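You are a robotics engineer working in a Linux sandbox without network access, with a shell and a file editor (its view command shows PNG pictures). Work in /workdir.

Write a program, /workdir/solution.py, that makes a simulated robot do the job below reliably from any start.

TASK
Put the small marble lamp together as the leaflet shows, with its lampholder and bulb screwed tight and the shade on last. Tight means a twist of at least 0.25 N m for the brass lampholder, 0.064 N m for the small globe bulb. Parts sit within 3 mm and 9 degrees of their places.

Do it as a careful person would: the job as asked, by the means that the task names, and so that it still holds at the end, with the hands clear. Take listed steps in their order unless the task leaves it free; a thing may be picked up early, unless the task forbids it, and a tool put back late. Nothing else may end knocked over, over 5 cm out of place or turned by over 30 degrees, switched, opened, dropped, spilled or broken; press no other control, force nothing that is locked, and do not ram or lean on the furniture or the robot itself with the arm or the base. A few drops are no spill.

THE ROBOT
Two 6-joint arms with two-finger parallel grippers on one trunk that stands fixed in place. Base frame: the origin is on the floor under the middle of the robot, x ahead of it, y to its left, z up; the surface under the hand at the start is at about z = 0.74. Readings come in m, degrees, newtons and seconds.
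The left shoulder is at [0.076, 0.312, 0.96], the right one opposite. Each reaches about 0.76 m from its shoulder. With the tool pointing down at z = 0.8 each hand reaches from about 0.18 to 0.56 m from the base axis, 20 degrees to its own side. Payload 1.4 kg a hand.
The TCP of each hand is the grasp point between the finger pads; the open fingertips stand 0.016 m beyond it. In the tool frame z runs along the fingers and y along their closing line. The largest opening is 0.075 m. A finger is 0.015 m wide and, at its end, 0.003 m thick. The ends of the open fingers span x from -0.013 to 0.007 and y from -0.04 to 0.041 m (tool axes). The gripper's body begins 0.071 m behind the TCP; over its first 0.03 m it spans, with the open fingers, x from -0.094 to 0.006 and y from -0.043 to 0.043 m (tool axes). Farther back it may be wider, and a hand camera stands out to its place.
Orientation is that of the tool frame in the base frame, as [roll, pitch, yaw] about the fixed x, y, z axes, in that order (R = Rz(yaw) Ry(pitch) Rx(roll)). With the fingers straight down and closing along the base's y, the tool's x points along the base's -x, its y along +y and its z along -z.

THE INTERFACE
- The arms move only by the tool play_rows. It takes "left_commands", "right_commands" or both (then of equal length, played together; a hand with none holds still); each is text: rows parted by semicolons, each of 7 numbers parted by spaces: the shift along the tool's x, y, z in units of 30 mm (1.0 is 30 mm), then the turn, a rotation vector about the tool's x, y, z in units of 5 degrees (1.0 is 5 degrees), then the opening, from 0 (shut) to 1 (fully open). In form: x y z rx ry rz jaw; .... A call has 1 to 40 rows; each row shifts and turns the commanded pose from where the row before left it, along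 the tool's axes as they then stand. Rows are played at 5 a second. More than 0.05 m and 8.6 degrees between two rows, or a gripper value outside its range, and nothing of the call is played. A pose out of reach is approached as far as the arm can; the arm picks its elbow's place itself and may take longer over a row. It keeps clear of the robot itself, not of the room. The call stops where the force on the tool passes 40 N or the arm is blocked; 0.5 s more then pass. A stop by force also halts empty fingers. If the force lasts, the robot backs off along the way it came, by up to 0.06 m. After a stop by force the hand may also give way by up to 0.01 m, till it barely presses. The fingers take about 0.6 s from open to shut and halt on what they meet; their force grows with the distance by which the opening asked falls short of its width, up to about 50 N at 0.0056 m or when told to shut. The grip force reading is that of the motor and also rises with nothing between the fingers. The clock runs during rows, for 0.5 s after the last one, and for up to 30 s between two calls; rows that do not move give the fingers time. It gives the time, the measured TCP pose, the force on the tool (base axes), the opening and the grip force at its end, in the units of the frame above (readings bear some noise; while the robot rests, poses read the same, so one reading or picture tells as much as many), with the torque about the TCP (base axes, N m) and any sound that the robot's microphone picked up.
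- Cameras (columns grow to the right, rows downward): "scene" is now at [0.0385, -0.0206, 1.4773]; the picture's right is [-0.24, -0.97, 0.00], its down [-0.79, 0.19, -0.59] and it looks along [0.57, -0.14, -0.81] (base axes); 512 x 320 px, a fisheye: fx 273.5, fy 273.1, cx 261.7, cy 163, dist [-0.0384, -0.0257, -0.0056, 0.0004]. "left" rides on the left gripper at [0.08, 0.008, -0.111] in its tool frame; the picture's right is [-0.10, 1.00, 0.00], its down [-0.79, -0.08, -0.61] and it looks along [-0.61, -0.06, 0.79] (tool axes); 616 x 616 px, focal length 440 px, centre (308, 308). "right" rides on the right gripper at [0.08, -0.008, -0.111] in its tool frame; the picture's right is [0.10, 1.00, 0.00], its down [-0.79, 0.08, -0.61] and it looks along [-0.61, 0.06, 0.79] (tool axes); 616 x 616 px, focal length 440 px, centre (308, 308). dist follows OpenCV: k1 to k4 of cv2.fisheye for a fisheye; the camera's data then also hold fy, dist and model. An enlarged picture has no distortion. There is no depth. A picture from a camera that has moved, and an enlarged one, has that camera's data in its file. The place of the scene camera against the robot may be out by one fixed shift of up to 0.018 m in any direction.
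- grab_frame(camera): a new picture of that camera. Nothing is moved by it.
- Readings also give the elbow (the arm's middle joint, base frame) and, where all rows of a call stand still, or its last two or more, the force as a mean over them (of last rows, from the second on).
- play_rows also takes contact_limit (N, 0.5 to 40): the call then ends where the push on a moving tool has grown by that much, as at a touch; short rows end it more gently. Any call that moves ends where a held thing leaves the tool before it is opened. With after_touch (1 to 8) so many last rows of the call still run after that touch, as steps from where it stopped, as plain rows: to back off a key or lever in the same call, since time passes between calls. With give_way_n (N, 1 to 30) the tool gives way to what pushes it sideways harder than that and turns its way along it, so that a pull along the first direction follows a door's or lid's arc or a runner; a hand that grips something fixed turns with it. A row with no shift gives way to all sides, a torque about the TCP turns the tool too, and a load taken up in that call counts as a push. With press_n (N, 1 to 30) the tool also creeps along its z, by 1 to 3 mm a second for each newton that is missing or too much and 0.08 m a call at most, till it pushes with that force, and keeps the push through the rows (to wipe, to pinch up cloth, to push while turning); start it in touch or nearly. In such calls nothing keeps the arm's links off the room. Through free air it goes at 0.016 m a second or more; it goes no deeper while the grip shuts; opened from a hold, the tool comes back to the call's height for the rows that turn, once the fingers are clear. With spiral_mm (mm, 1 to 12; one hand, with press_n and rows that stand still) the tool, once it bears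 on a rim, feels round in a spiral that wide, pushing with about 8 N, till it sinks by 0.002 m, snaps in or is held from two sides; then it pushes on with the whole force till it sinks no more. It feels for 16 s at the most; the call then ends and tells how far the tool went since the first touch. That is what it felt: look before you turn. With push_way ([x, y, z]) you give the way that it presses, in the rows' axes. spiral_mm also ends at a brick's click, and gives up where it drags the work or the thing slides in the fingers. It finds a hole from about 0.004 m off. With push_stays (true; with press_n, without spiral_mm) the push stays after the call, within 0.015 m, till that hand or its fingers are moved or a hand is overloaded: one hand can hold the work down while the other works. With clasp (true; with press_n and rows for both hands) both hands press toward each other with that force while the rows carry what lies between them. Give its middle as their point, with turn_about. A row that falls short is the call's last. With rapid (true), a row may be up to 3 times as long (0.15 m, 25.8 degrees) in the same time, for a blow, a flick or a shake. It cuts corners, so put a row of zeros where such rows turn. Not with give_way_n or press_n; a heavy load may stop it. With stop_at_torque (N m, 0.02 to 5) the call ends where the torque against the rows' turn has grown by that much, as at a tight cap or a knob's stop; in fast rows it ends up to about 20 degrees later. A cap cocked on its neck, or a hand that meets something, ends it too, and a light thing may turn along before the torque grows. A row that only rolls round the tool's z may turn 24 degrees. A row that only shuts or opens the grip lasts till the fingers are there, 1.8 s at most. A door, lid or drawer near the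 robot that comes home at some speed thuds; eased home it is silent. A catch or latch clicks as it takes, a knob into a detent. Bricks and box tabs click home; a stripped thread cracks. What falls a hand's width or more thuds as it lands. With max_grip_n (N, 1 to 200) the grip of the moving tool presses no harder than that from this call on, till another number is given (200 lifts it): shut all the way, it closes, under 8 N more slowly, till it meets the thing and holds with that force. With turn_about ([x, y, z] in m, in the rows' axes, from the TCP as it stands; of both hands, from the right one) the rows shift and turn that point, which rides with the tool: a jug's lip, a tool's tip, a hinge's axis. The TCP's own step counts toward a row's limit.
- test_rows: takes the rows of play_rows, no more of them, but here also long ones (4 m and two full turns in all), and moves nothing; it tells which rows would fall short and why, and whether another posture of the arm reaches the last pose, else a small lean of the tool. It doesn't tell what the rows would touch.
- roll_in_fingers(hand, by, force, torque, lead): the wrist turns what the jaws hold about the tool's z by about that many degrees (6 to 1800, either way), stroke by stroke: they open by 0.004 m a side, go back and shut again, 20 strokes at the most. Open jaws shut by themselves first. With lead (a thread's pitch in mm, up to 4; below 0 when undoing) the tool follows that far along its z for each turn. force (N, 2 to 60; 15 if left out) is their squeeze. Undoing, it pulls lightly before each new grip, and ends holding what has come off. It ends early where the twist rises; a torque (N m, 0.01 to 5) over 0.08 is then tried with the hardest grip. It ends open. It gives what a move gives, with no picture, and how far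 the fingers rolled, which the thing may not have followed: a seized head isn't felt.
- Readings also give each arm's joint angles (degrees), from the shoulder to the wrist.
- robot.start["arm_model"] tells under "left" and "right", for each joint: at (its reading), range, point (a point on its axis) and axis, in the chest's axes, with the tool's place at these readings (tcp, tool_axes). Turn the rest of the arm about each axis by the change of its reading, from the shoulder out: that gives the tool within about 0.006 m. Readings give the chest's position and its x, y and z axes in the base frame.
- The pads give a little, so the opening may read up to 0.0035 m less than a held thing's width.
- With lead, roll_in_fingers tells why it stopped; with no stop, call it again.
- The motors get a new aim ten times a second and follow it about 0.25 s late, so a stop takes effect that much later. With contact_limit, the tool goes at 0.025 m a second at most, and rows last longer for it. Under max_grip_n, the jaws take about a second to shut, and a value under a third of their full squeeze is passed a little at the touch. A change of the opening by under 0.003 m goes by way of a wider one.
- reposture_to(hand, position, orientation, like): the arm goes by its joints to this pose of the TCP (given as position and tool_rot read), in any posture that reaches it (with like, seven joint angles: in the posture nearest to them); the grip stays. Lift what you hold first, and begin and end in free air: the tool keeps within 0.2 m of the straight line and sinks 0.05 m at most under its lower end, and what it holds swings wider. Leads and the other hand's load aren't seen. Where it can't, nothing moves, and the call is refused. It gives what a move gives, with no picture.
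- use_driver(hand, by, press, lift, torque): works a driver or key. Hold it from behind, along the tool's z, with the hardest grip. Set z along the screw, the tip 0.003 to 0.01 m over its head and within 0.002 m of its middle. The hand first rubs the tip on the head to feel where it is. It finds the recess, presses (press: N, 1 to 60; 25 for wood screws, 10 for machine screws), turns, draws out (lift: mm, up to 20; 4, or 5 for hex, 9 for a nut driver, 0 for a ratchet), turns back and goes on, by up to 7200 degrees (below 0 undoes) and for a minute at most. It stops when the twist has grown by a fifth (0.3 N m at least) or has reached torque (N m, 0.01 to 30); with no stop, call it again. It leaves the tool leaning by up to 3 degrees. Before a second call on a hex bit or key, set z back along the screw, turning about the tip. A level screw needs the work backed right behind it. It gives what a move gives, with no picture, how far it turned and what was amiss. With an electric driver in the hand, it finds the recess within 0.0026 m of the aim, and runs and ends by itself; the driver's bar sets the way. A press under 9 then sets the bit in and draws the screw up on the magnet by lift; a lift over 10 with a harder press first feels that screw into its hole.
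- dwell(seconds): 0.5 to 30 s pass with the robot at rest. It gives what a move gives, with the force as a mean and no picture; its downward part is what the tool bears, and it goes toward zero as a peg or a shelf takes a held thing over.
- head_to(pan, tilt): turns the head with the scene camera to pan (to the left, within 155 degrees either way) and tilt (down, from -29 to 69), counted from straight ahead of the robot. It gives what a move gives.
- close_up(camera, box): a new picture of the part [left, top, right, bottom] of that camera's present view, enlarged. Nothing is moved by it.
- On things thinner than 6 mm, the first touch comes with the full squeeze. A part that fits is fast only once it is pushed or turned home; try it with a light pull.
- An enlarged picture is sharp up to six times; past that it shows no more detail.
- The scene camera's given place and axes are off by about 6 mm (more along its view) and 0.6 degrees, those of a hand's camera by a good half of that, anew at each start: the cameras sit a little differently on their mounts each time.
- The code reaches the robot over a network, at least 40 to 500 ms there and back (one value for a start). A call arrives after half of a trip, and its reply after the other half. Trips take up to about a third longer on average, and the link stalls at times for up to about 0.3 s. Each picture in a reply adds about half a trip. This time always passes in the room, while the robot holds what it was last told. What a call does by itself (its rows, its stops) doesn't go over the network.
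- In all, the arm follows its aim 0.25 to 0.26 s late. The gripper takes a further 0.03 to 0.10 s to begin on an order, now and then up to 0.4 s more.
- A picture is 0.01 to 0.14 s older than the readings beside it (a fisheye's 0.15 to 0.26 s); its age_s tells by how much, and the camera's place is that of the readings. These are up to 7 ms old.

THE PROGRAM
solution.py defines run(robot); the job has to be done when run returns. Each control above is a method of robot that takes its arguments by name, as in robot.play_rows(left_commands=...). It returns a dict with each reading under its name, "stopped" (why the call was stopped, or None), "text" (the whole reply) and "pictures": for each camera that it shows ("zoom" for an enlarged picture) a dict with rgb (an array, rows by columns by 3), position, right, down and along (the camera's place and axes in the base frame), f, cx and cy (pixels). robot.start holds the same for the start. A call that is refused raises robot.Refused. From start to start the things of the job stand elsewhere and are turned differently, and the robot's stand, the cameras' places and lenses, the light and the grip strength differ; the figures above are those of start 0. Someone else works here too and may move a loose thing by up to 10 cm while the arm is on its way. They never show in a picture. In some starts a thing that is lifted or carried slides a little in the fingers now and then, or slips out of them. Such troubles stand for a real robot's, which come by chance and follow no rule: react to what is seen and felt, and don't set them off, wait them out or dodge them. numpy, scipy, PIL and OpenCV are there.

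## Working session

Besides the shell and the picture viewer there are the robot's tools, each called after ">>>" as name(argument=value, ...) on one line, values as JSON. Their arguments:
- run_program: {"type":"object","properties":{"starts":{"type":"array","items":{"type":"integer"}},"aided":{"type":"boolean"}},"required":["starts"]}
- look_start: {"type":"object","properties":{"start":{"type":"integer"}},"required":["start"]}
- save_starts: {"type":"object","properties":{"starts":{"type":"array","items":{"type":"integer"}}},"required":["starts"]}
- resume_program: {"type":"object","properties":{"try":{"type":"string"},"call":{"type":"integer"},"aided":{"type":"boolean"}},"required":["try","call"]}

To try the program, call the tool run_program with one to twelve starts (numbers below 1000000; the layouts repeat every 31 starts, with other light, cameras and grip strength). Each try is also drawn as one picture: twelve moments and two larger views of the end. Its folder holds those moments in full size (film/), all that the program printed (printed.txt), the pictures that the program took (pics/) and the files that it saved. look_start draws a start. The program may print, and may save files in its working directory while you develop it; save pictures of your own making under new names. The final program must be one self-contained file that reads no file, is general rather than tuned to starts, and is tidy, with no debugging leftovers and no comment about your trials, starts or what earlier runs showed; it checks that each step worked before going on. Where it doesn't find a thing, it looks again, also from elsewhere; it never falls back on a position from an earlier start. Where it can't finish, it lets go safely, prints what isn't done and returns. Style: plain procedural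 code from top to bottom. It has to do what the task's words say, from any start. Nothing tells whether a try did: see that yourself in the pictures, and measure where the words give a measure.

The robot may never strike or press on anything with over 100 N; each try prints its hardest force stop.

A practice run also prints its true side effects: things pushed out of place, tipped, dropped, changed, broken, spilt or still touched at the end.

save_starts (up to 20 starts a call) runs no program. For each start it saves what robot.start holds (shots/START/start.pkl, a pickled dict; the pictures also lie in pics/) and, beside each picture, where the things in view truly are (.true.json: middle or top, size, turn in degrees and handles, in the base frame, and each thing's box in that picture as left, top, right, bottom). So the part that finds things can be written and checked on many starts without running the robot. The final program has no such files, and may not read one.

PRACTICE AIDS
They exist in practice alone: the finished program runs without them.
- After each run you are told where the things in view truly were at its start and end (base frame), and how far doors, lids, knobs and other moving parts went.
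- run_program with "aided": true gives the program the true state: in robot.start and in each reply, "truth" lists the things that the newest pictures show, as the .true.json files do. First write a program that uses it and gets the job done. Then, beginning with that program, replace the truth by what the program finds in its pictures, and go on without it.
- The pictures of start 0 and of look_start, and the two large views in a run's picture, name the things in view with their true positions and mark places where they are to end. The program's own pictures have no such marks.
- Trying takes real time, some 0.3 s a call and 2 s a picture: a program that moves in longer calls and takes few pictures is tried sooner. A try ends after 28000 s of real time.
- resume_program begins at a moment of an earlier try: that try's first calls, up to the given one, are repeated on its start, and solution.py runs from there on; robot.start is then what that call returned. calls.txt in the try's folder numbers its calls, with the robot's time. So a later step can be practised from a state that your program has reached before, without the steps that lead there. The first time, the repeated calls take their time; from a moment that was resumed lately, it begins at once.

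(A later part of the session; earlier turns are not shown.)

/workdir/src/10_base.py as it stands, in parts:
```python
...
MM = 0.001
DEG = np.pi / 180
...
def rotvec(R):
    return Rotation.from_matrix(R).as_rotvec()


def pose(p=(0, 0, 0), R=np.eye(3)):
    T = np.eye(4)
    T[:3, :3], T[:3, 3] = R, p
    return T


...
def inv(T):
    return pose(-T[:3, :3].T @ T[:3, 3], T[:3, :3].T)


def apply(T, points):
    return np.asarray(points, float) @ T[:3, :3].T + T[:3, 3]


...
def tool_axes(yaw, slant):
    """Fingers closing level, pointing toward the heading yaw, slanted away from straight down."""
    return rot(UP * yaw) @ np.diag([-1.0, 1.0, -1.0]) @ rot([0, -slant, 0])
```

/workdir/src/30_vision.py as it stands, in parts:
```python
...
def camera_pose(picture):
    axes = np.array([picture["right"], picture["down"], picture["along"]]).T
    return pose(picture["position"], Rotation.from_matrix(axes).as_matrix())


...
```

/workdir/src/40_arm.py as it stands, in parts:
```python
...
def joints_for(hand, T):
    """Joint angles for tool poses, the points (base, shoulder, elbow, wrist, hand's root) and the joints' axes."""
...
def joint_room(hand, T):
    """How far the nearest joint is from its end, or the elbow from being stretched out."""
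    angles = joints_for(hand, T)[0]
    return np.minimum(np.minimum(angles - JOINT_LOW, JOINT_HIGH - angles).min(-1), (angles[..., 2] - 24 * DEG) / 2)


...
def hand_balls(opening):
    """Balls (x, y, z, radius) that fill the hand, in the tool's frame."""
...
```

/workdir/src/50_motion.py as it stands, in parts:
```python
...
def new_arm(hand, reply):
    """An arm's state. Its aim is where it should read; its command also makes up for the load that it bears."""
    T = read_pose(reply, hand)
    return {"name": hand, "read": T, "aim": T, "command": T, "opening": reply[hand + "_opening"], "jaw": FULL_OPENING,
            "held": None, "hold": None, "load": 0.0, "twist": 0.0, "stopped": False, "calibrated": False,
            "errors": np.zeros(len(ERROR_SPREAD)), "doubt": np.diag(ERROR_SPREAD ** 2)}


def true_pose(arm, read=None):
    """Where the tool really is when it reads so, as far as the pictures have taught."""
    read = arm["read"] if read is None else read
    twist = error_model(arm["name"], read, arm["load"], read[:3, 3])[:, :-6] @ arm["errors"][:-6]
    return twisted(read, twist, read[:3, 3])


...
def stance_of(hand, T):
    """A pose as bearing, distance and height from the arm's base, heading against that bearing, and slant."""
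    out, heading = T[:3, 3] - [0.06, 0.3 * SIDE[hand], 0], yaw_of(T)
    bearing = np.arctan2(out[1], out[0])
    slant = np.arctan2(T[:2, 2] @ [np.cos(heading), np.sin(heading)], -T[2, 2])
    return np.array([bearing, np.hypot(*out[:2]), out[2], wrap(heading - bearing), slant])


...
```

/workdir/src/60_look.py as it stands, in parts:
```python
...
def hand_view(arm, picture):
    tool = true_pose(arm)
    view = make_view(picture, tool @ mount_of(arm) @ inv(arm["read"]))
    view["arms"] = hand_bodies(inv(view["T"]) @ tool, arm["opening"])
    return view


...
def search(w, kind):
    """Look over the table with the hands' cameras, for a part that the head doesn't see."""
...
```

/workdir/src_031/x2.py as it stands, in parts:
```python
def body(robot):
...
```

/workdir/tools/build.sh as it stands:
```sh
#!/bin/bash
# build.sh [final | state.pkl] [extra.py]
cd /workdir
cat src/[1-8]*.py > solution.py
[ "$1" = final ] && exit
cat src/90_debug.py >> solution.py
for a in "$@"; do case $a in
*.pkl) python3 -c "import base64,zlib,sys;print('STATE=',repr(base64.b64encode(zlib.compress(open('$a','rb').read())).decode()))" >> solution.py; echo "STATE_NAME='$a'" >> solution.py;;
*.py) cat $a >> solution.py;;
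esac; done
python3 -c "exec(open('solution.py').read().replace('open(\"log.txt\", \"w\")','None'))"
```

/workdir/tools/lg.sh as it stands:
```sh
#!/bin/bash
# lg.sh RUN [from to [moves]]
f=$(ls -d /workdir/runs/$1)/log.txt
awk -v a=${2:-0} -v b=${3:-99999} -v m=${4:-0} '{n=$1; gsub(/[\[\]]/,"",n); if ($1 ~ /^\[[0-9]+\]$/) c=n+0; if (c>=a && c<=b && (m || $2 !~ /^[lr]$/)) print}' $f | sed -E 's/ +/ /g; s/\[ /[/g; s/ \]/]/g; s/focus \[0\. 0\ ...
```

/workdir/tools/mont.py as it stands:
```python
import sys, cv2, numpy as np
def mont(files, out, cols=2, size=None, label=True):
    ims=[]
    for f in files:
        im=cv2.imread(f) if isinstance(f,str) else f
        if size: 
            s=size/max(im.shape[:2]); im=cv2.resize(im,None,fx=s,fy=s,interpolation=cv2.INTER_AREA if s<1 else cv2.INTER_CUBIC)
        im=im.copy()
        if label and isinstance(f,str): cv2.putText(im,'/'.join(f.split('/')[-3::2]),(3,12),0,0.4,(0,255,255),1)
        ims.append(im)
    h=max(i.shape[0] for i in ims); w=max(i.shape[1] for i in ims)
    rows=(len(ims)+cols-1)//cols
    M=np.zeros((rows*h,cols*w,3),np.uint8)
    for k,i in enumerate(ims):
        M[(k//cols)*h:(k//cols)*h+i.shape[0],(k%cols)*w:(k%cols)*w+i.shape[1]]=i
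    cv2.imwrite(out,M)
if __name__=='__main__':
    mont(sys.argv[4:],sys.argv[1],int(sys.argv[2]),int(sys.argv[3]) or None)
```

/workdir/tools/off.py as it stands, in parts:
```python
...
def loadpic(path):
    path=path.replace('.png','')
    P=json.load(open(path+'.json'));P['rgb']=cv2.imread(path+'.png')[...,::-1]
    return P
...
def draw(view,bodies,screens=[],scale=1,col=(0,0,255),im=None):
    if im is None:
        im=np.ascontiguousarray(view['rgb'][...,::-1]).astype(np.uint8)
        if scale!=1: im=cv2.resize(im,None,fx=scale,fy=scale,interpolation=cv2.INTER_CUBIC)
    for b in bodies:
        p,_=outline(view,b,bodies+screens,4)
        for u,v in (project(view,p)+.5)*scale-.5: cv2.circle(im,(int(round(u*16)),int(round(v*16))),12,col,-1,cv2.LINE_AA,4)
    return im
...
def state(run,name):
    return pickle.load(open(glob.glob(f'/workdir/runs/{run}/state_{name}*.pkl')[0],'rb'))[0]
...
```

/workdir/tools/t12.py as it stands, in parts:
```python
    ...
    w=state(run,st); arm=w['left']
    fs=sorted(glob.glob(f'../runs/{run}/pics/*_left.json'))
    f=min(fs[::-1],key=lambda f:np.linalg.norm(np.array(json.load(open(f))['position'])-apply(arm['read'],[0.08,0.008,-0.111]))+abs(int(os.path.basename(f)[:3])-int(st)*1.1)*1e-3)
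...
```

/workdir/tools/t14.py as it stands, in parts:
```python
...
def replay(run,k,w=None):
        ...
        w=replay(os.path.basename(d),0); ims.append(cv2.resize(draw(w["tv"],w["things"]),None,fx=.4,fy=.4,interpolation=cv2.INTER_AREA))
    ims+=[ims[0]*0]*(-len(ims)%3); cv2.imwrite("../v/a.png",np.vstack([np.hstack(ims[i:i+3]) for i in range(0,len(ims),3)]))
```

```bash
cd /workdir; ls runs/033_start14/o04[45]*; python3 tools/mont.py v/a.png 4 450 runs/033_start14/o0339_look.jpg runs/033_start14/o0355_look.jpg runs/033_start14/o0419_look.jpg runs/033_start14/o045?_look.jpg; tools/lg.sh 033_start0 78 104 1 | cut -c1-200; tools/lg.sh 033_start14 448 461 1 | cut -c1-250; grep -A7 survey runs/033_start14/log.txt | tail -8 | cut -c1-170
```

```text
runs/033_start14/o0448_survey.jpg
runs/033_start14/o0451_look.jpg
[79] look left taper True [taper 0.00/0 0.64/175] tool [0.4 0.2 -0.5 0.1 -0.1 0.] focus [0.2 -0.2 0.8 -0.7] TRUE yaw 89.0 tilt 0 z [0.764 0.824] diff [6.3 5.8 0.8]
[79] ==== step 1 band
[80] l t137 n22 true [540.6 181. 804.4] yaw 0.6 lag [-1.4 0.6 -2.2 -0. 0.4 0.1] F [0.3 0.1 -0.6] T [-0.03 0. -0.01] Tz -0.05 o 59.8 g 0.0 
[81] look left band True [band 0.84/105 band 0.82/133] tool [1.5 1. 0.3 -0.2 -0. 0.1] focus [-1.7 -0.5 -0.1 -0.9] TRUE yaw -90.0 tilt 0 z [0.755 0.76] diff [10.8 5.4 0.4]
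[82] l t139 n1 true [544.4 179.2 797.1] yaw -0.5 lag [2.8 -0.5 3.5 -0.1 -0.3 0.] F [-0.3 0.1 1.] T [0. 0.16 0.01] Tz -0.02 o 59.8 g 0.0 
[83] l t140 n1 true [540. 181.2 790.8] yaw -0.3 lag [2.1 0.4 2.3 -0.1 -0.2 0.1] F [-0. 0.2 0.5] T [-0.02 0.1 -0.] Tz 0.02 o 59.8 g 0.0 
[84] l t141 n1 true [539.8 181. 777.5] yaw -0.3 lag [1.6 0.7 1.1 -0.1 0. 0.2] F [0.4 0.3 0.] T [-0.03 0.11 -0.02] Tz -0.03 o 59.8 g 0.0 
[85] l t142 n1 true [538.9 180.1 768.3] yaw -0.5 lag [0.4 0.2 0.5 0.1 0.2 0.1] F [-0.2 -0. 0.4] T [0.02 0.1 0.04] Tz 0.02 o 59.8 g 0.0 
[86] look left band True [band 0.93/91 band 0.83/120] tool [0.1 -0.1 0.2 -0. -0.1 -0.1] focus [-0.5 0.4 -0.2 0.] TRUE yaw -90.0 tilt 0 z [0.755 0.76] diff [10.3 5.7 0.2]
[87] l t144 n1 true [539.8 180.8 766.2] yaw -0.4 lag [0.4 0.3 0.6 0.1 0.3 0.] F [-0.3 0.1 0.5] T [0.01 0.12 -0.] Tz 0.01 o 59.8 g 0.0 
[88] l t146 n2 true [540.3 181.1 766.7] yaw -0.4 lag [0.9 0.6 1.1 0.1 0.1 0.] F [-0.2 0.3 0.5] T [-0.01 0.1 -0.03] Tz 0.01 o 36.9 g 27.7 {max_grip_n: 30}
[89] l t147 n3 true [537.7 182.4 803.4] yaw -0.5 lag [-2.6 1.3 -3.1 0.2 0.5 -0.1] F [0.2 0.3 -0.6] T [-0.05 -0.06 -0.08] Tz -0.01 o 38.4 g 0.1 
[90] !! play_rows stopped in row 1 left hand: the held thing left the tool; the commanded pose is now the measured one stopped in row 1 left hand: the held thing left the tool; the commanded pose is n
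[90] l t148 n27 true [539. 181.8 805.3] yaw -0.6 lag [0. -0. 0. 0. 0. 0.] F [0. -0. 0.5] T [0. -0. 0.] Tz 0.03 o 0.6 g 0.1 
[90] TROUBLE the left arm stopped: stopped in row 1 left hand: the held thing left the tool; the commanded pose is now the measured one [assemble fit_part line_up travel move]
[91] l t150 n2 true [539.3 180.4 805.8] yaw -0.7 lag [0.2 -1.4 0.5 0.1 0. -0.1] F [-0.2 -0.5 0.2] T [0.08 0.03 0.06] Tz -0.02 o 60.1 g 0.2 
[92] l t157 n31 true [170.3 557.9 978.8] yaw 50.0 lag [0.7 -1.7 -1.1 -0.2 0. -0.] F [0.9 -0.5 -0.8] T [0.12 0.12 0.05] Tz 0.02 o 60.1 g 0.2 
[93] l t159 n4 true [170.1 560.3 980.3] yaw 49.9 lag [0.6 0.7 0.4 -0.2 0.3 -0.1] F [0.6 0. 0.4] T [-0.05 0.16 0.01] Tz 0.01 o 60.1 g 0.0 
[94] l t160 n4 true [170.5 557.4 980.] yaw 49.9 lag [0.9 -2.2 0.1 -0.1 -0.3 -0.1] F [0.6 -0.7 -0.1] T [0.13 0.04 0.03] Tz 0.01 o 60.1 g 0.1 
[103] spokes 10.2 -> 10.2 TRUE yaw -80.0 tilt 0 z [0.74 0.83] diff [2.7 6. 0.]
[103] survey [2.1 -0.3 0.9 0.4 -0.3 -0.]
[103] leaflet [792.7 -155.9 740.] yaw -1.1 lean 0.0 0.75 
[103] foot [461.2 -23.9 740.] yaw -0.6 lean 0.0 0.76 
[103] shade [534.7 -306. 740.] yaw 10.2 lean 0.0 0.85 TRUE yaw -80.0 tilt 0 z [0.74 0.83] diff [2.7 6. 0.]
[103] tray [550.3 251.3 740.] yaw -0.6 lean 0.0 0.44 
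[103] band [553. 250.7 755.] yaw 0.3 lean 0.0 0.00 TRUE yaw -90.0 tilt 0 z [0.755 0.76] diff [13. 5.7 0.5]
[103] band [550.3 320.8 755.] yaw 0.2 lean 0.0 0.00 TRUE yaw -90.0 tilt 0 z [0.755 0.76] diff [10.3 5.8 0.5]
[103] holder [557.5 -151.3 740.] yaw 0.0 lean 0.0 0.84 TRUE yaw 78.0 tilt 0 z [0.74 0.778] diff [5.5 5.7 0.]
[103] ring [402.8 -383.4 740.] yaw -0.0 lean 0.0 0.62 
[103] flared [306.5 -136.4 740.] yaw -34.6 lean 0.0 0.61 TRUE yaw -124.0 tilt 0 z [0.74 0.79] diff [5.5 7.6 -0.]
[103] bulb [122.7 -466.9 740.] yaw -0.1 lean 0.0 0.60 TRUE yaw 176.0 tilt 0 z [0.74 0.804] diff [-228.3 23.1 -0.]
[103] green [694. 237.4 740.] yaw 19.7 lean 0.0 0.75 TRUE yaw 110.0 tilt 0 z [0.74 0.754] diff [9. 4.4 -0.]
[103] green [342.7 326.1 740.] yaw 21.6 lean 0.0 0.73 TRUE yaw -158.0 tilt 0 z [0.74 0.754] diff [10.7 8.1 0.]
[103] band [546.4 183.2 755.] yaw 0.1 lean 0.0 0.00 TRUE yaw -90.0 tilt 0 z [0.755 0.76] diff [9.4 6.2 0.5]
[103] ==== step 1 band
[104] l t173 n29 true [542.6 253.1 806.2] yaw 0.4 lag [-0.1 2.4 -0.2 0. 0.4 0.1] F [-0.1 1.1 0.2] T [-0.16 0.1 -0.14] Tz -0.01 o 60.1 g 0.1 
[448] spokes -16.7 -> -16.7 TRUE yaw -107.0 tilt 0 z [0.74 0.83] diff [1.3 4.4 -0.]
[448] survey [0.2 0.2 1.6 -0.2 -0.4 -0.]
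[448] leaflet [659.6 13.3 740.] yaw 9.0 lean 0.0 0.64 
[448] foot [355.1 -123.4 740.] yaw 0.1 lean 0.0 0.66 
[448] shade [291.3 -337.6 740.] yaw -16.7 lean 0.0 0.60 TRUE yaw -107.0 tilt 0 z [0.74 0.83] diff [1.3 4.4 -0.]
[448] tray [440.9 152.3 740.] yaw 0.2 lean 0.0 0.46 
[448] holder [210.3 -177.3 740.] yaw -0.1 lean 0.0 0.82 TRUE yaw 132.0 tilt 0 z [0.74 0.778] diff [0.3 5.7 0.]
[448] ring [301.2 -485.8 740.] yaw -0.0 lean 0.0 0.72 
[448] bulb [473. -463.7 740.] yaw -0.0 lean 0.0 0.58 TRUE yaw 138.0 tilt 0 z [0.74 0.804] diff [2. 4.3 -0.]
[448] ==== step 7 holder
[450] l t668 n56 true [212.2 -178.4 829.6] yaw 44.9 lag [1.6 -1.4 3.2 -0.4 -0. 0.] F [0.3 0.2 0.9] T [0.04 0.05 -0.02] Tz -0.01 o 64.0 g 0.2 
[451] look left holder True [holder 0.88/216] tool [1. -0.3 -0. 0.1 -0. -0.1] focus [0.7 1.4 0. -0.2] TRUE yaw 132.0 tilt 0 z [0.74 0.778] diff [1. 7.1 0.]
[452] l t669 n2 true [211.3 -177.1 814.3] yaw 44.7 lag [1.5 -2.9 6. -0.5 -0.2 0.] F [0.1 0.2 1.8] T [0.12 -0.01 0.01] Tz 0.04 o 64.0 g 0.0 
[453] l t670 n1 true [210.8 -174.6 809.5] yaw 44.7 lag [0.9 -1.9 3.6 -0.4 -0.3 0.] F [0. 0.1 1.] T [0.05 -0.04 -0.] Tz 0.0 o 64.0 g 0.1 
[454] l t671 n1 true [210.3 -174.6 809.3] yaw 44.7 lag [-0.1 -1.2 1.9 -0.2 -0.4 -0.] F [-0.3 -0.1 0.5] T [0.04 -0.1 0.02] Tz -0.01 o 64.0 g 0.0 
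[455] l t672 n1 true [211.1 -175.7 811.8] yaw 44.8 lag [0.1 -1.6 2.9 -0.2 -0. 0.1] F [-0.2 0. 0.9] T [0.07 -0.03 0.02] Tz -0.01 o 64.0 g 0.2 
[456] !! play_rows None left hand out of reach approached as far as the arm can: row 1 row 1: the arm would meet the robots body; short by 0.007 m and 0.0 degrees
[456] l t673 n1 true [211.4 -175.9 809.3] yaw 44.8 lag [0. 0. 0. 0. 0. 0.] F [-0. 0. 0.] T [0. 0. 0.] Tz 0.0 o 64.0 g 0.2 
[456] TROUBLE the left arm stopped: out of reach [assemble fit_part take lower steer move]
[457] !! play_rows None left hand out of reach approached as far as the arm can: row 6 row 6: the arm would meet the robots body; short by 0.021 m and 0.0 degrees
[457] l t675 n57 true [197.1 -129.9 862.] yaw 44.8 lag [-0. 0. -0. 0. 0. 0.] F [-0. 0. 0.] T [0. 0. 0.] Tz 0.03 o 64.0 g 0.1 
[459] l t686 n49 true [173.3 561.8 982.6] yaw 49.9 lag [3.8 1.6 2.6 -0.1 0. -0.1] F [1.9 -0.4 1.8] T [-0.09 0.4 0.09] Tz 0.03 o 64.0 g 0.1 
[460] l t688 n4 true [171.3 561.3 981.8] yaw 49.9 lag [1.8 1.2 1.8 -0.4 0. -0.1] F [0.6 0.1 1.5] T [-0.17 0.15 -0.] Tz -0.04 o 64.0 g 0.1 
[461] l t689 n4 true [171.9 558.7 982.] yaw 49.8 lag [2.4 -1.5 2.1 0. -0.3 -0.2] F [1.1 -0.9 1.2] T [0.07 0.18 0.05] Tz 0.02 o 64.0 g 0.1 
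[461] real 1140 routes 7
[448] survey cpu 1.4 [ 0.2  0.2  1.6 -0.2 -0.4 -0. ]
[448]    leaflet [659.6  13.3 740. ] yaw 9.0 lean 0.0 0.64 
[448]    foot [ 355.1 -123.4  740. ] yaw 0.1 lean 0.0 0.66 
[448]    shade [ 291.3 -337.6  740. ] yaw -16.7 lean 0.0 0.60  TRUE [0.29, -0.342, 0.785] yaw -107.0 tilt 0 z [0.74, 0.83] diff [ 1.3  4.4 -0. ]
[448]    tray [440.9 152.3 740. ] yaw 0.2 lean 0.0 0.46 
[448]    holder [ 210.3 -177.3  740. ] yaw -0.1 lean 0.0 0.82  TRUE [0.21, -0.183, 0.759] yaw 132.0 tilt 0 z [0.74, 0.778] diff [0.3 5.7 0. ]
[448]    ring [ 301.2 -485.8  740. ] yaw -0.0 lean 0.0 0.72 
[448]    bulb [ 473.  -463.7  740. ] yaw -0.0 lean 0.0 0.58  TRUE [0.471, -0.468, 0.772] yaw 138.0 tilt 0 z [0.74, 0.804] diff [ 2.   4.3 -0. ]
```

View /workdir/v/a.png

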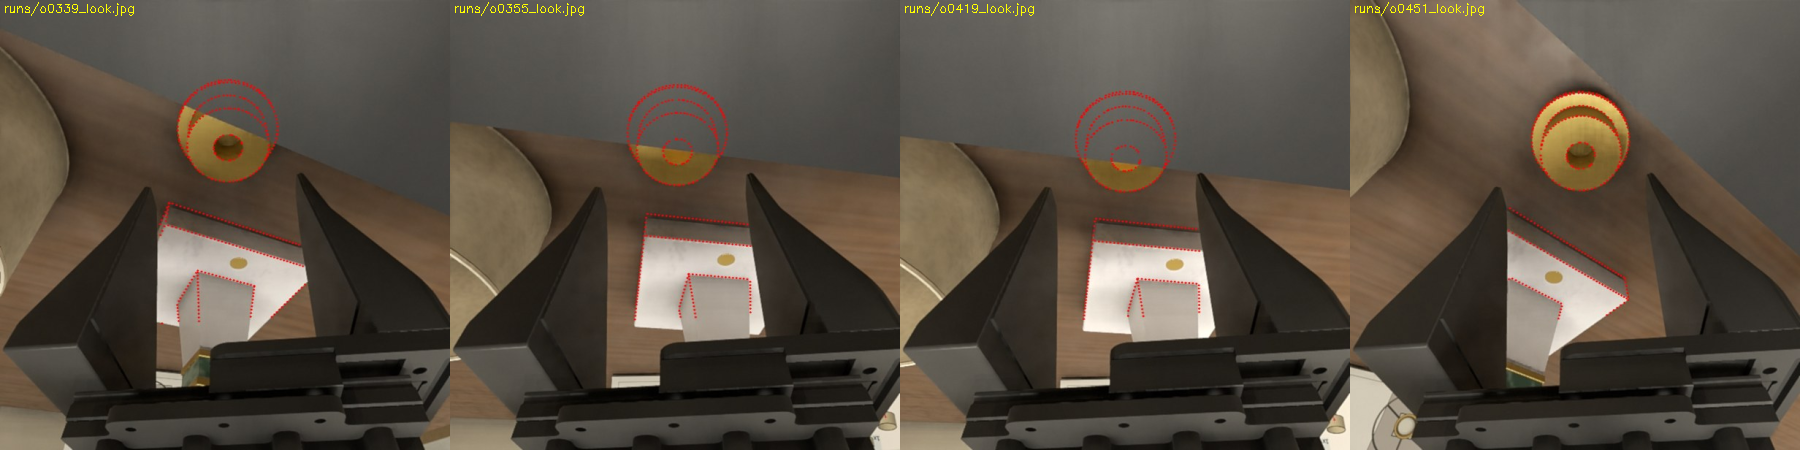

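```bash
cd /workdir/tools; grep "  bulb" ../runs/033_start0/log.txt | head -2 | cut -c1-80; cat > t15.py <<'E'
exec(open('t14.py').read())
run='033_start14'
for st in ('341','357','421'):
    w=state(run,st); arm=w['left']
    fs=sorted(glob.glob(f'../runs/{run}/pics/*_left.json'))
    f=min(fs[::-1],key=lambda f:np.linalg.norm(np.array(json.load(open(f))['position'])-apply(arm['read'],[0.08,0.008,-0.111])))
    v=hand_view(arm,loadpic(f[:-5]))
    for u in (180,400):
        col=v['rgb'][30:230,u-2:u+3].mean(1); k=np.diff(cv2.GaussianBlur(col[:,0]-col[:,2],(0,0),1.5).ravel()).argmax()+30.5
        ray=v['T'][:3,:3]@np.r_[np.array([u,k])-v['c'],v['f']]; e=v['T'][:3,3]
        print(k,e,[ (e+ray*(z-e[2])/ray[2])[0].round(3) for z in (0.86,0.87,0.88,0.893,0.90)])
w=state(run,'456'); arm=w['left']
for T in (arm['read'],true_pose(arm)):
    print(T, stance_of('left',T), apply(T,[0.08,0.008,-0.111]), joints_for('left',T)[1], apply(T,np.array(list(product((-94,6),(-50,50),(-100,-56))))*MM),sep='\n')
w=replay('033_start0',0); cv2.imwrite('../v/a.png',draw(w['tv'],w['things'],scale=2)[800:,2000:])
E
python3 t15.py; cat ../src/x2.py ../src/x3.py | head -70
```

```text
[12]    bulb [ 122.7 -466.9  740. ] yaw -0.1 lean 0.0 0.60  TRUE [0.351, -0.49, 
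[103]    bulb [ 122.7 -466.9  740. ] yaw -0.1 lean 0.0 0.60  TRUE [0.351, -0.49,
114.5 [ 0.1336 -0.2141  0.9284] [np.float64(0.163), np.float64(0.159), np.float64(0.155), np.float64(0.149), np.float64(0.146)]
206.5 [ 0.1336 -0.2141  0.9284] [np.float64(0.163), np.float64(0.159), np.float64(0.154), np.float64(0.149), np.float64(0.146)]
188.5 [ 0.1262 -0.1918  0.9285] [np.float64(0.165), np.float64(0.159), np.float64(0.154), np.float64(0.146), np.float64(0.142)]
216.5 [ 0.1262 -0.1918  0.9285] [np.float64(0.165), np.float64(0.159), np.float64(0.154), np.float64(0.146), np.float64(0.142)]
207.5 [ 0.1242 -0.192   0.9261] [np.float64(0.165), np.float64(0.159), np.float64(0.153), np.float64(0.145), np.float64(0.14)]
176.5 [ 0.1242 -0.192   0.9261] [np.float64(0.154), np.float64(0.15), np.float64(0.145), np.float64(0.139), np.float64(0.136)]
[[-0.6932 -0.7207 -0.0094  0.2075]
 [-0.7203  0.6932 -0.0249 -0.1872]
 [ 0.0244 -0.0105 -0.9996  0.8125]
 [ 0.      0.      0.      1.    ]]
[-1.2768  0.509   0.8125  2.0817 -0.0244]
[ 0.1473 -0.2365  0.9253]
[[ 0.06    0.3     0.96  ]
 [ 0.0674  0.2814  0.96  ]
 [ 0.1482  0.0784  1.1082]
 [ 0.239  -0.15    1.0517]
 [ 0.2396 -0.1514  0.9777]
 [ 0.2396 -0.1514  0.9777]]
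[[ 0.3096 -0.1517  0.9107]
 [ 0.3092 -0.1528  0.8667]
 [ 0.2376 -0.0823  0.9096]
 [ 0.2372 -0.0834  0.8657]
 [ 0.2403 -0.2237  0.9131]
 [ 0.2399 -0.2248  0.8692]
 [ 0.1682 -0.1544  0.9121]
 [ 0.1678 -0.1555  0.8681]]
[[-0.71   -0.7041 -0.004   0.2114]
 [-0.7041  0.7101 -0.0028 -0.1759]
 [ 0.0048  0.0008 -1.      0.8093]
 [ 0.      0.      0.      1.    ]]
[-1.2627  0.4994  0.8093  2.0439 -0.0048]
[ 0.1494 -0.2262  0.9207]
[[ 0.06    0.3     0.96  ]
 [ 0.0676  0.2815  0.96  ]
 [ 0.1501  0.0817  1.1115]
 [ 0.2433 -0.1443  1.0494]
 [ 0.2433 -0.1444  0.9754]
 [ 0.2433 -0.1444  0.9754]]
[[ 0.3138 -0.1449  0.9088]
 [ 0.3136 -0.145   0.8648]
 [ 0.2434 -0.0739  0.9089]
 [ 0.2432 -0.074   0.8649]
 [ 0.2428 -0.2153  0.9093]
 [ 0.2426 -0.2154  0.8653]
 [ 0.1724 -0.1443  0.9094]
 [ 0.1722 -0.1444  0.8654]]
033_start0 5s 14 lea0.75 foo0.76 sha0.85 tra0.44 hol0.84 rin0.62 tap0.82 fla0.61 bul0.60 gre0.75 gre0.73

def body(robot):
    w = begin(robot)
    step = 7; kind = "holder"
    for _ in range(2):
        choice = plan(w, step)
        arm, part = choice["arm"], choice["part"]
        try: pick(w, arm, part, choice["pick"]); break
        except RuntimeError as e: log(e); survey(w)
    yaw = yaw_of(choice["place"] @ inv(choice["pick"]))
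    travel(w, arm, tool_for(w, arm, yaw, entry_height(step) + 0.022))
    line_up(w, arm, yaw, entry_height(step) + 0.008)
    log("left", lower(w, arm, tool_for(w, arm, yaw, seat_height(step) - 0.002), 0.004))
    bear_down(w, arm, 1.5)
    checkpoint(w, "on")
    for k in range(10):
        for j in range(3):
            log("swing", swing(w, arm, -30 * DEG))
        r = w["robot"].grab_frame(camera=arm["name"])
        log([t for t in r["truth"] if t["name"] in ("brass lampholder", "marble lamp foot")])
        if abs(felt(arm)[5]) > 0.6: break
        let_go(w, arm, open_width(kind) - 0.008)
        swing(w, arm, 90 * DEG)
        settle(w, arm, tool_for(w, arm, yaw, part["T"][2, 3] - TABLE), 1.5 * MM)
        set_jaw(w, arm, 0, max_grip_n=30)
        arm["held"] = part
        bear_down(w, arm, 1.5)
        checkpoint(w, f"s{k}")
def run(robot):
    try: body(Spy(robot))
    except Exception:
        log(traceback.format_exc()); print(traceback.format_exc()[-900:])

def where(w, arm, tag):
    r = w["robot"].grab_frame(camera=arm["name"]) if tag.endswith("!") else {"truth": []}
    m = DBG["move"]; h = arm["name"]
    log(tag, (apply(inv(w["lamp"]["T"]), (true_pose(arm) @ arm["grip"])[:3, 3]) / MM).round(1), f"yaw {yaw_of(true_pose(arm))/DEG:.1f}", felt(arm).round(2), m[h + "_torque"], m[h + "_opening"], [(t["centre"], t["yaw"], t["tilt"]) for t in r["truth"] if t["name"] in ("brass lampholder", "marble lamp foot")])
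def body(robot):
    w = begin(robot)
    arm = w["right"]; part = arm["held"]
    yaw = yaw_of(arm["held"]["T"])
    def at(a): return reading_for(arm, tool_for(w, arm, yaw + a * DEG, z))
    for k in range(24):
        z = max(0.183 - 0.0003 * k, 0.178)
        arm["load"] = -0.5
        stop = play(w, arm, [at(-a) for a in range(6, 91, 6)], stop_at_torque=0.35); where(w, arm, f"stroke {k} {stop}" + ("!" if k % 4 == 0 or stop else ""))
        if stop: break
        let_go(w, arm, 0.058)
        move(w, arm, [at(-a) for a in range(84, -1, -7)] + [at(0)])
        set_jaw(w, arm, 0, max_grip_n=40); arm["held"] = part
        checkpoint(w, f"s{k}")
    checkpoint(w, "tight")
    a = (yaw_of(part["T"]) - yaw) / DEG
    let_go(w, arm, 0.058)
    move(w, arm, [at(b) for b in np.linspace(a, 0, 12)])
    set_jaw(w, arm, 0, max_grip_n=200); arm["held"] = part
    for b in range(1, 12):
        move(w, arm, [at(-b * 1.5)] * 3); where(w, arm, f"more {b * 1.5}" + ("!" if b % 3 == 2 else ""))
def run(robot):
    try: body(Spy(robot))
    except Exception:
        log(traceback.format_exc()); print(traceback.format_exc()[-900:])
```

View /workdir/v/a.png

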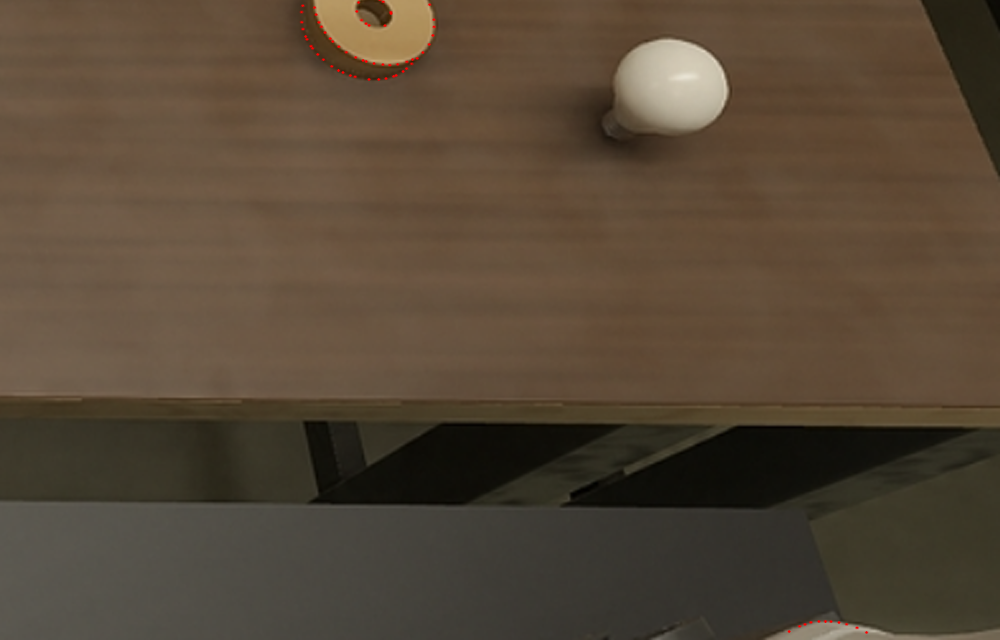

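```bash
cd /workdir; cat > src/x8.py <<'E'

def run(robot):
    arm = new_arm("left", robot.start); rng = np.random.default_rng(1); out = []
    def row(A, B):
        way = inv(A) @ B
        return " ".join(f"{n:.5f}" for n in (*(way[:3, 3] / 0.03), *(rotvec(way[:3, :3]) / DEG / 5), 0.85))
    while len(out) < 150:
        R = tool_axes(rng.uniform(-180, 60) * DEG, rng.uniform(0, 55) * DEG); y, z = rng.uniform(-0.2, 0.1), rng.uniform(0.76, 0.88)
        Ts = [pose([x, y, z], R) for x in np.arange(0.30, 0.125, -0.005)]
        if joint_room("left", np.array(Ts)).min() < 3 * DEG: continue
        S = [arm["read"], pose([0.35, 0.2, 0.96], tool_axes(-30 * DEG, 0)), pose([0.36, y, 0.95], R), pose([0.36, y, z], R)] + Ts
        r = robot.test_rows(left_commands=";".join(row(a, b) for a, b in zip(S, S[1:])))
        out.append((S[1:], r["text"]))
    pickle.dump(out, open("body.pkl", "wb")); print(out[0][1][:500])
E
tools/build.sh src/x8.py
```

```text
(no output)
```

>>> run_program(starts=[14], aided=true)

```text
start 14: the program ran to its end; ended at 20 s after 150 calls; force stops 0; side effects: none; picture: runs/034_start14/film.png
truly, at the start (base frame, m): tall marble taper middle [0.357, 0.012, 0.77], turned 121.0 degrees; brass band middle [0.44, 0.215, 0.757], turned -90.0 degrees; brass band middle [0.44, 0.145, 0.757], turned -90.0 degrees; brass band middle [0.44, 0.075, 0.757], turned -90.0 degrees; green marble block middle [0.39, 0.316, 0.747], turned -39.0 degrees; green marble block middle [0.274, 0.116, 0.747], turned 88.0 degrees; flared marble block middle [0.47, -0.084, 0.765], turned 58.0 degrees; small linen lampshade middle [0.29, -0.342, 0.785], turned -107.0 degrees; brass lampholder middle [0.21, -0.183, 0.759], turned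 132.0 degrees; small globe bulb middle [0.471, -0.468, 0.772], turned 138.0 degrees; marble lamp foot middle [0.355, -0.13, 0.835], turned -90.0 degrees; leaflet middle [0.656, 0.006, 0.873], turned -81.0 degrees
truly, at the end (base frame, m): tall marble taper middle [0.357, 0.012, 0.77], turned 121.0 degrees; brass band middle [0.44, 0.215, 0.757], turned -90.0 degrees; brass band middle [0.44, 0.145, 0.757], turned -90.0 degrees; brass band middle [0.44, 0.075, 0.757], turned -90.0 degrees; green marble block middle [0.39, 0.316, 0.747], turned -39.0 degrees; green marble block middle [0.274, 0.116, 0.747], turned 88.0 degrees; flared marble block middle [0.47, -0.084, 0.765], turned 58.0 degrees; small linen lampshade middle [0.29, -0.342, 0.785], turned -107.0 degrees; brass lampholder middle [0.21, -0.183, 0.759], turned 132.0 degrees; small globe bulb middle [0.471, -0.468, 0.772], turned 138.0 degrees; marble lamp foot middle [0.355, -0.13, 0.835], turned -90.0 degrees; leaflet middle [0.656, 0.006, 0.873], turned -81.0 degrees
left hand would fall short: row 2, 3, 4, 5, 6, 7, 8, 9, 10, 11, 12, 13, 14, 15, 16, 17, 18, 19, 20, 21, 22, 23, 24, 25, 26, 27, 28, 29, 30, 31, 32, 33, 34, 35, 36, 37, 38 (row 2: the arm would meet the other arm; short by 0.124 m and 20.0 degrees; no clear posture reaches the last pose from here)
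```

```bash
cd /workdir; sed -i 's/    arm = new_arm("left", robot.start);/    w = new_world(Spy(robot)); park(w, w["right"]); arm = w["left"];/; s/< 150/< 250/' src/x8.py; tools/build.sh src/x8.py
```

```text
(no output)
```

>>> run_program(starts=[14], aided=true)

```text
start 14: the program ran to its end; ended at 43 s after 252 calls; force stops 0; side effects: none; picture: runs/035_start14/film.png
truly, at the start (base frame, m): tall marble taper middle [0.357, 0.012, 0.77], turned 121.0 degrees; brass band middle [0.44, 0.215, 0.757], turned -90.0 degrees; brass band middle [0.44, 0.145, 0.757], turned -90.0 degrees; brass band middle [0.44, 0.075, 0.757], turned -90.0 degrees; green marble block middle [0.39, 0.316, 0.747], turned -39.0 degrees; green marble block middle [0.274, 0.116, 0.747], turned 88.0 degrees; flared marble block middle [0.47, -0.084, 0.765], turned 58.0 degrees; small linen lampshade middle [0.29, -0.342, 0.785], turned -107.0 degrees; brass lampholder middle [0.21, -0.183, 0.759], turned 132.0 degrees; small globe bulb middle [0.471, -0.468, 0.772], turned 138.0 degrees; marble lamp foot middle [0.355, -0.13, 0.835], turned -90.0 degrees; leaflet middle [0.656, 0.006, 0.873], turned -81.0 degrees
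truly, at the end (base frame, m): tall marble taper middle [0.357, 0.012, 0.77], turned 121.0 degrees; brass band middle [0.44, 0.215, 0.757], turned -90.0 degrees; brass band middle [0.44, 0.145, 0.757], turned -90.0 degrees; brass band middle [0.44, 0.075, 0.757], turned -90.0 degrees; green marble block middle [0.39, 0.316, 0.747], turned -39.0 degrees; green marble block middle [0.274, 0.116, 0.747], turned 88.0 degrees; flared marble block middle [0.47, -0.084, 0.765], turned 58.0 degrees; small linen lampshade middle [0.29, -0.342, 0.785], turned -107.0 degrees; brass lampholder middle [0.21, -0.183, 0.759], turned 132.0 degrees; small globe bulb middle [0.471, -0.468, 0.772], turned 138.0 degrees; marble lamp foot middle [0.355, -0.13, 0.835], turned -90.0 degrees; leaflet middle [0.656, 0.006, 0.873], turned -81.0 degrees
left hand would fall short: row 26, 27, 28, 29, 30, 31, 32, 33, 34, 35, 36, 37, 38 (row 26: the arm would meet the robot's body; short by 0.003 m and 0.0 degrees; no clear posture reaches the last pose from here)
```

```bash
cd /workdir/tools; cat > t16.py <<'E'
exec(open('off.py').read())
import re,collections
L=pickle.load(open('../runs/035_start14/body.pkl','rb'))
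why=collections.Counter(); rows=[]
B=hand_balls(0.064); groups={'fing':slice(0,44),'palm':slice(44,56),'body':slice(56,59),'cam':slice(59,None)}
def gaps(T,zlo=0.86):
    c=apply(T,B[:,:3]); d=np.c_[c[:,0]-0.149,np.maximum(c[:,2]-0.89,zlo-c[:,2])]
    g=np.linalg.norm(d.clip(0),axis=1)+d.max(1).clip(None,0)-B[:,3]
    k=g.argmin(); return g[k],[n for n,s in groups.items() if k in range(len(B))[s]][0],c[k]
for S,t in L:
    m=re.search(r'\(row (\d+): ([^;]*)',t); why[m.group(2) if m else 'ok']+=1
    if m and 'body' in m.group(2) and int(m.group(1))>4:
        g,n,c=gaps(S[int(m.group(1))-1]); rows.append((n,round(c[2]*1000),round(c[0]*1000),round(g*1000)))
    elif not m: g,n,c=min((gaps(T) for T in S),key=lambda e:e[0]); rows.append(('ok '+n,round(c[2]*1000),round(c[0]*1000),round(g*1000)))
print(why)
for n in sorted(set(r[0] for r in rows)):
    R=sorted(r[1:] for r in rows if r[0]==n); print(n,len(R),' '.join(f'{z}/{x}:{g}' for z,x,g in R[::len(R)//45+1]))
E
python3 t16.py
```

```text
Counter({"the arm would meet the robot's body": 171, 'joint 4 at its end (1 is at the shoulder)': 71, 'ok': 5, "the arm can't take that pose from this posture": 3})
body 5 901/192:4 904/195:8 908/199:13 917/191:10 921/199:19
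cam 45 824/165:24 829/166:20 844/161:5 850/171:9 853/162:0 855/166:3 858/163:-1 862/164:0 867/157:-7 872/152:-12 877/57:-28 878/111:-27 880/121:-25 883/91:-22 888/75:-17 889/65:-16 894/43:-11 895/128:-10 896/88:-9 899/99:-6 902/89:-3 906/151:1 915/147:10
fing 92 846/179:21 855/175:14 863/175:14 865/174:13 867/173:12 872/165:13 876/167:6 880/168:7 882/154:-7 883/166:5 884/162:1 885/146:-11 886/157:3 887/159:6 888/151:-3 889/165:4 890/161:7 891/161:7 891/167:6 892/157:3 893/150:-2 894/147:-4 895/160:7 896/149:-2 896/156:1 897/150:-5 898/151:0 899/162:4 899/164:5 904/161:6 906/162:9
ok cam 1 883/138:-22
ok fing 4 871/135:-13 875/132:-18 876/133:-17 876/134:-17
palm 15 842/184:21 850/186:21 850/190:24 856/184:18 859/187:20 863/188:21 865/187:20 871/182:15 872/181:14 874/184:17 876/186:19 878/181:14 882/188:21 888/183:16 904/161:0
```

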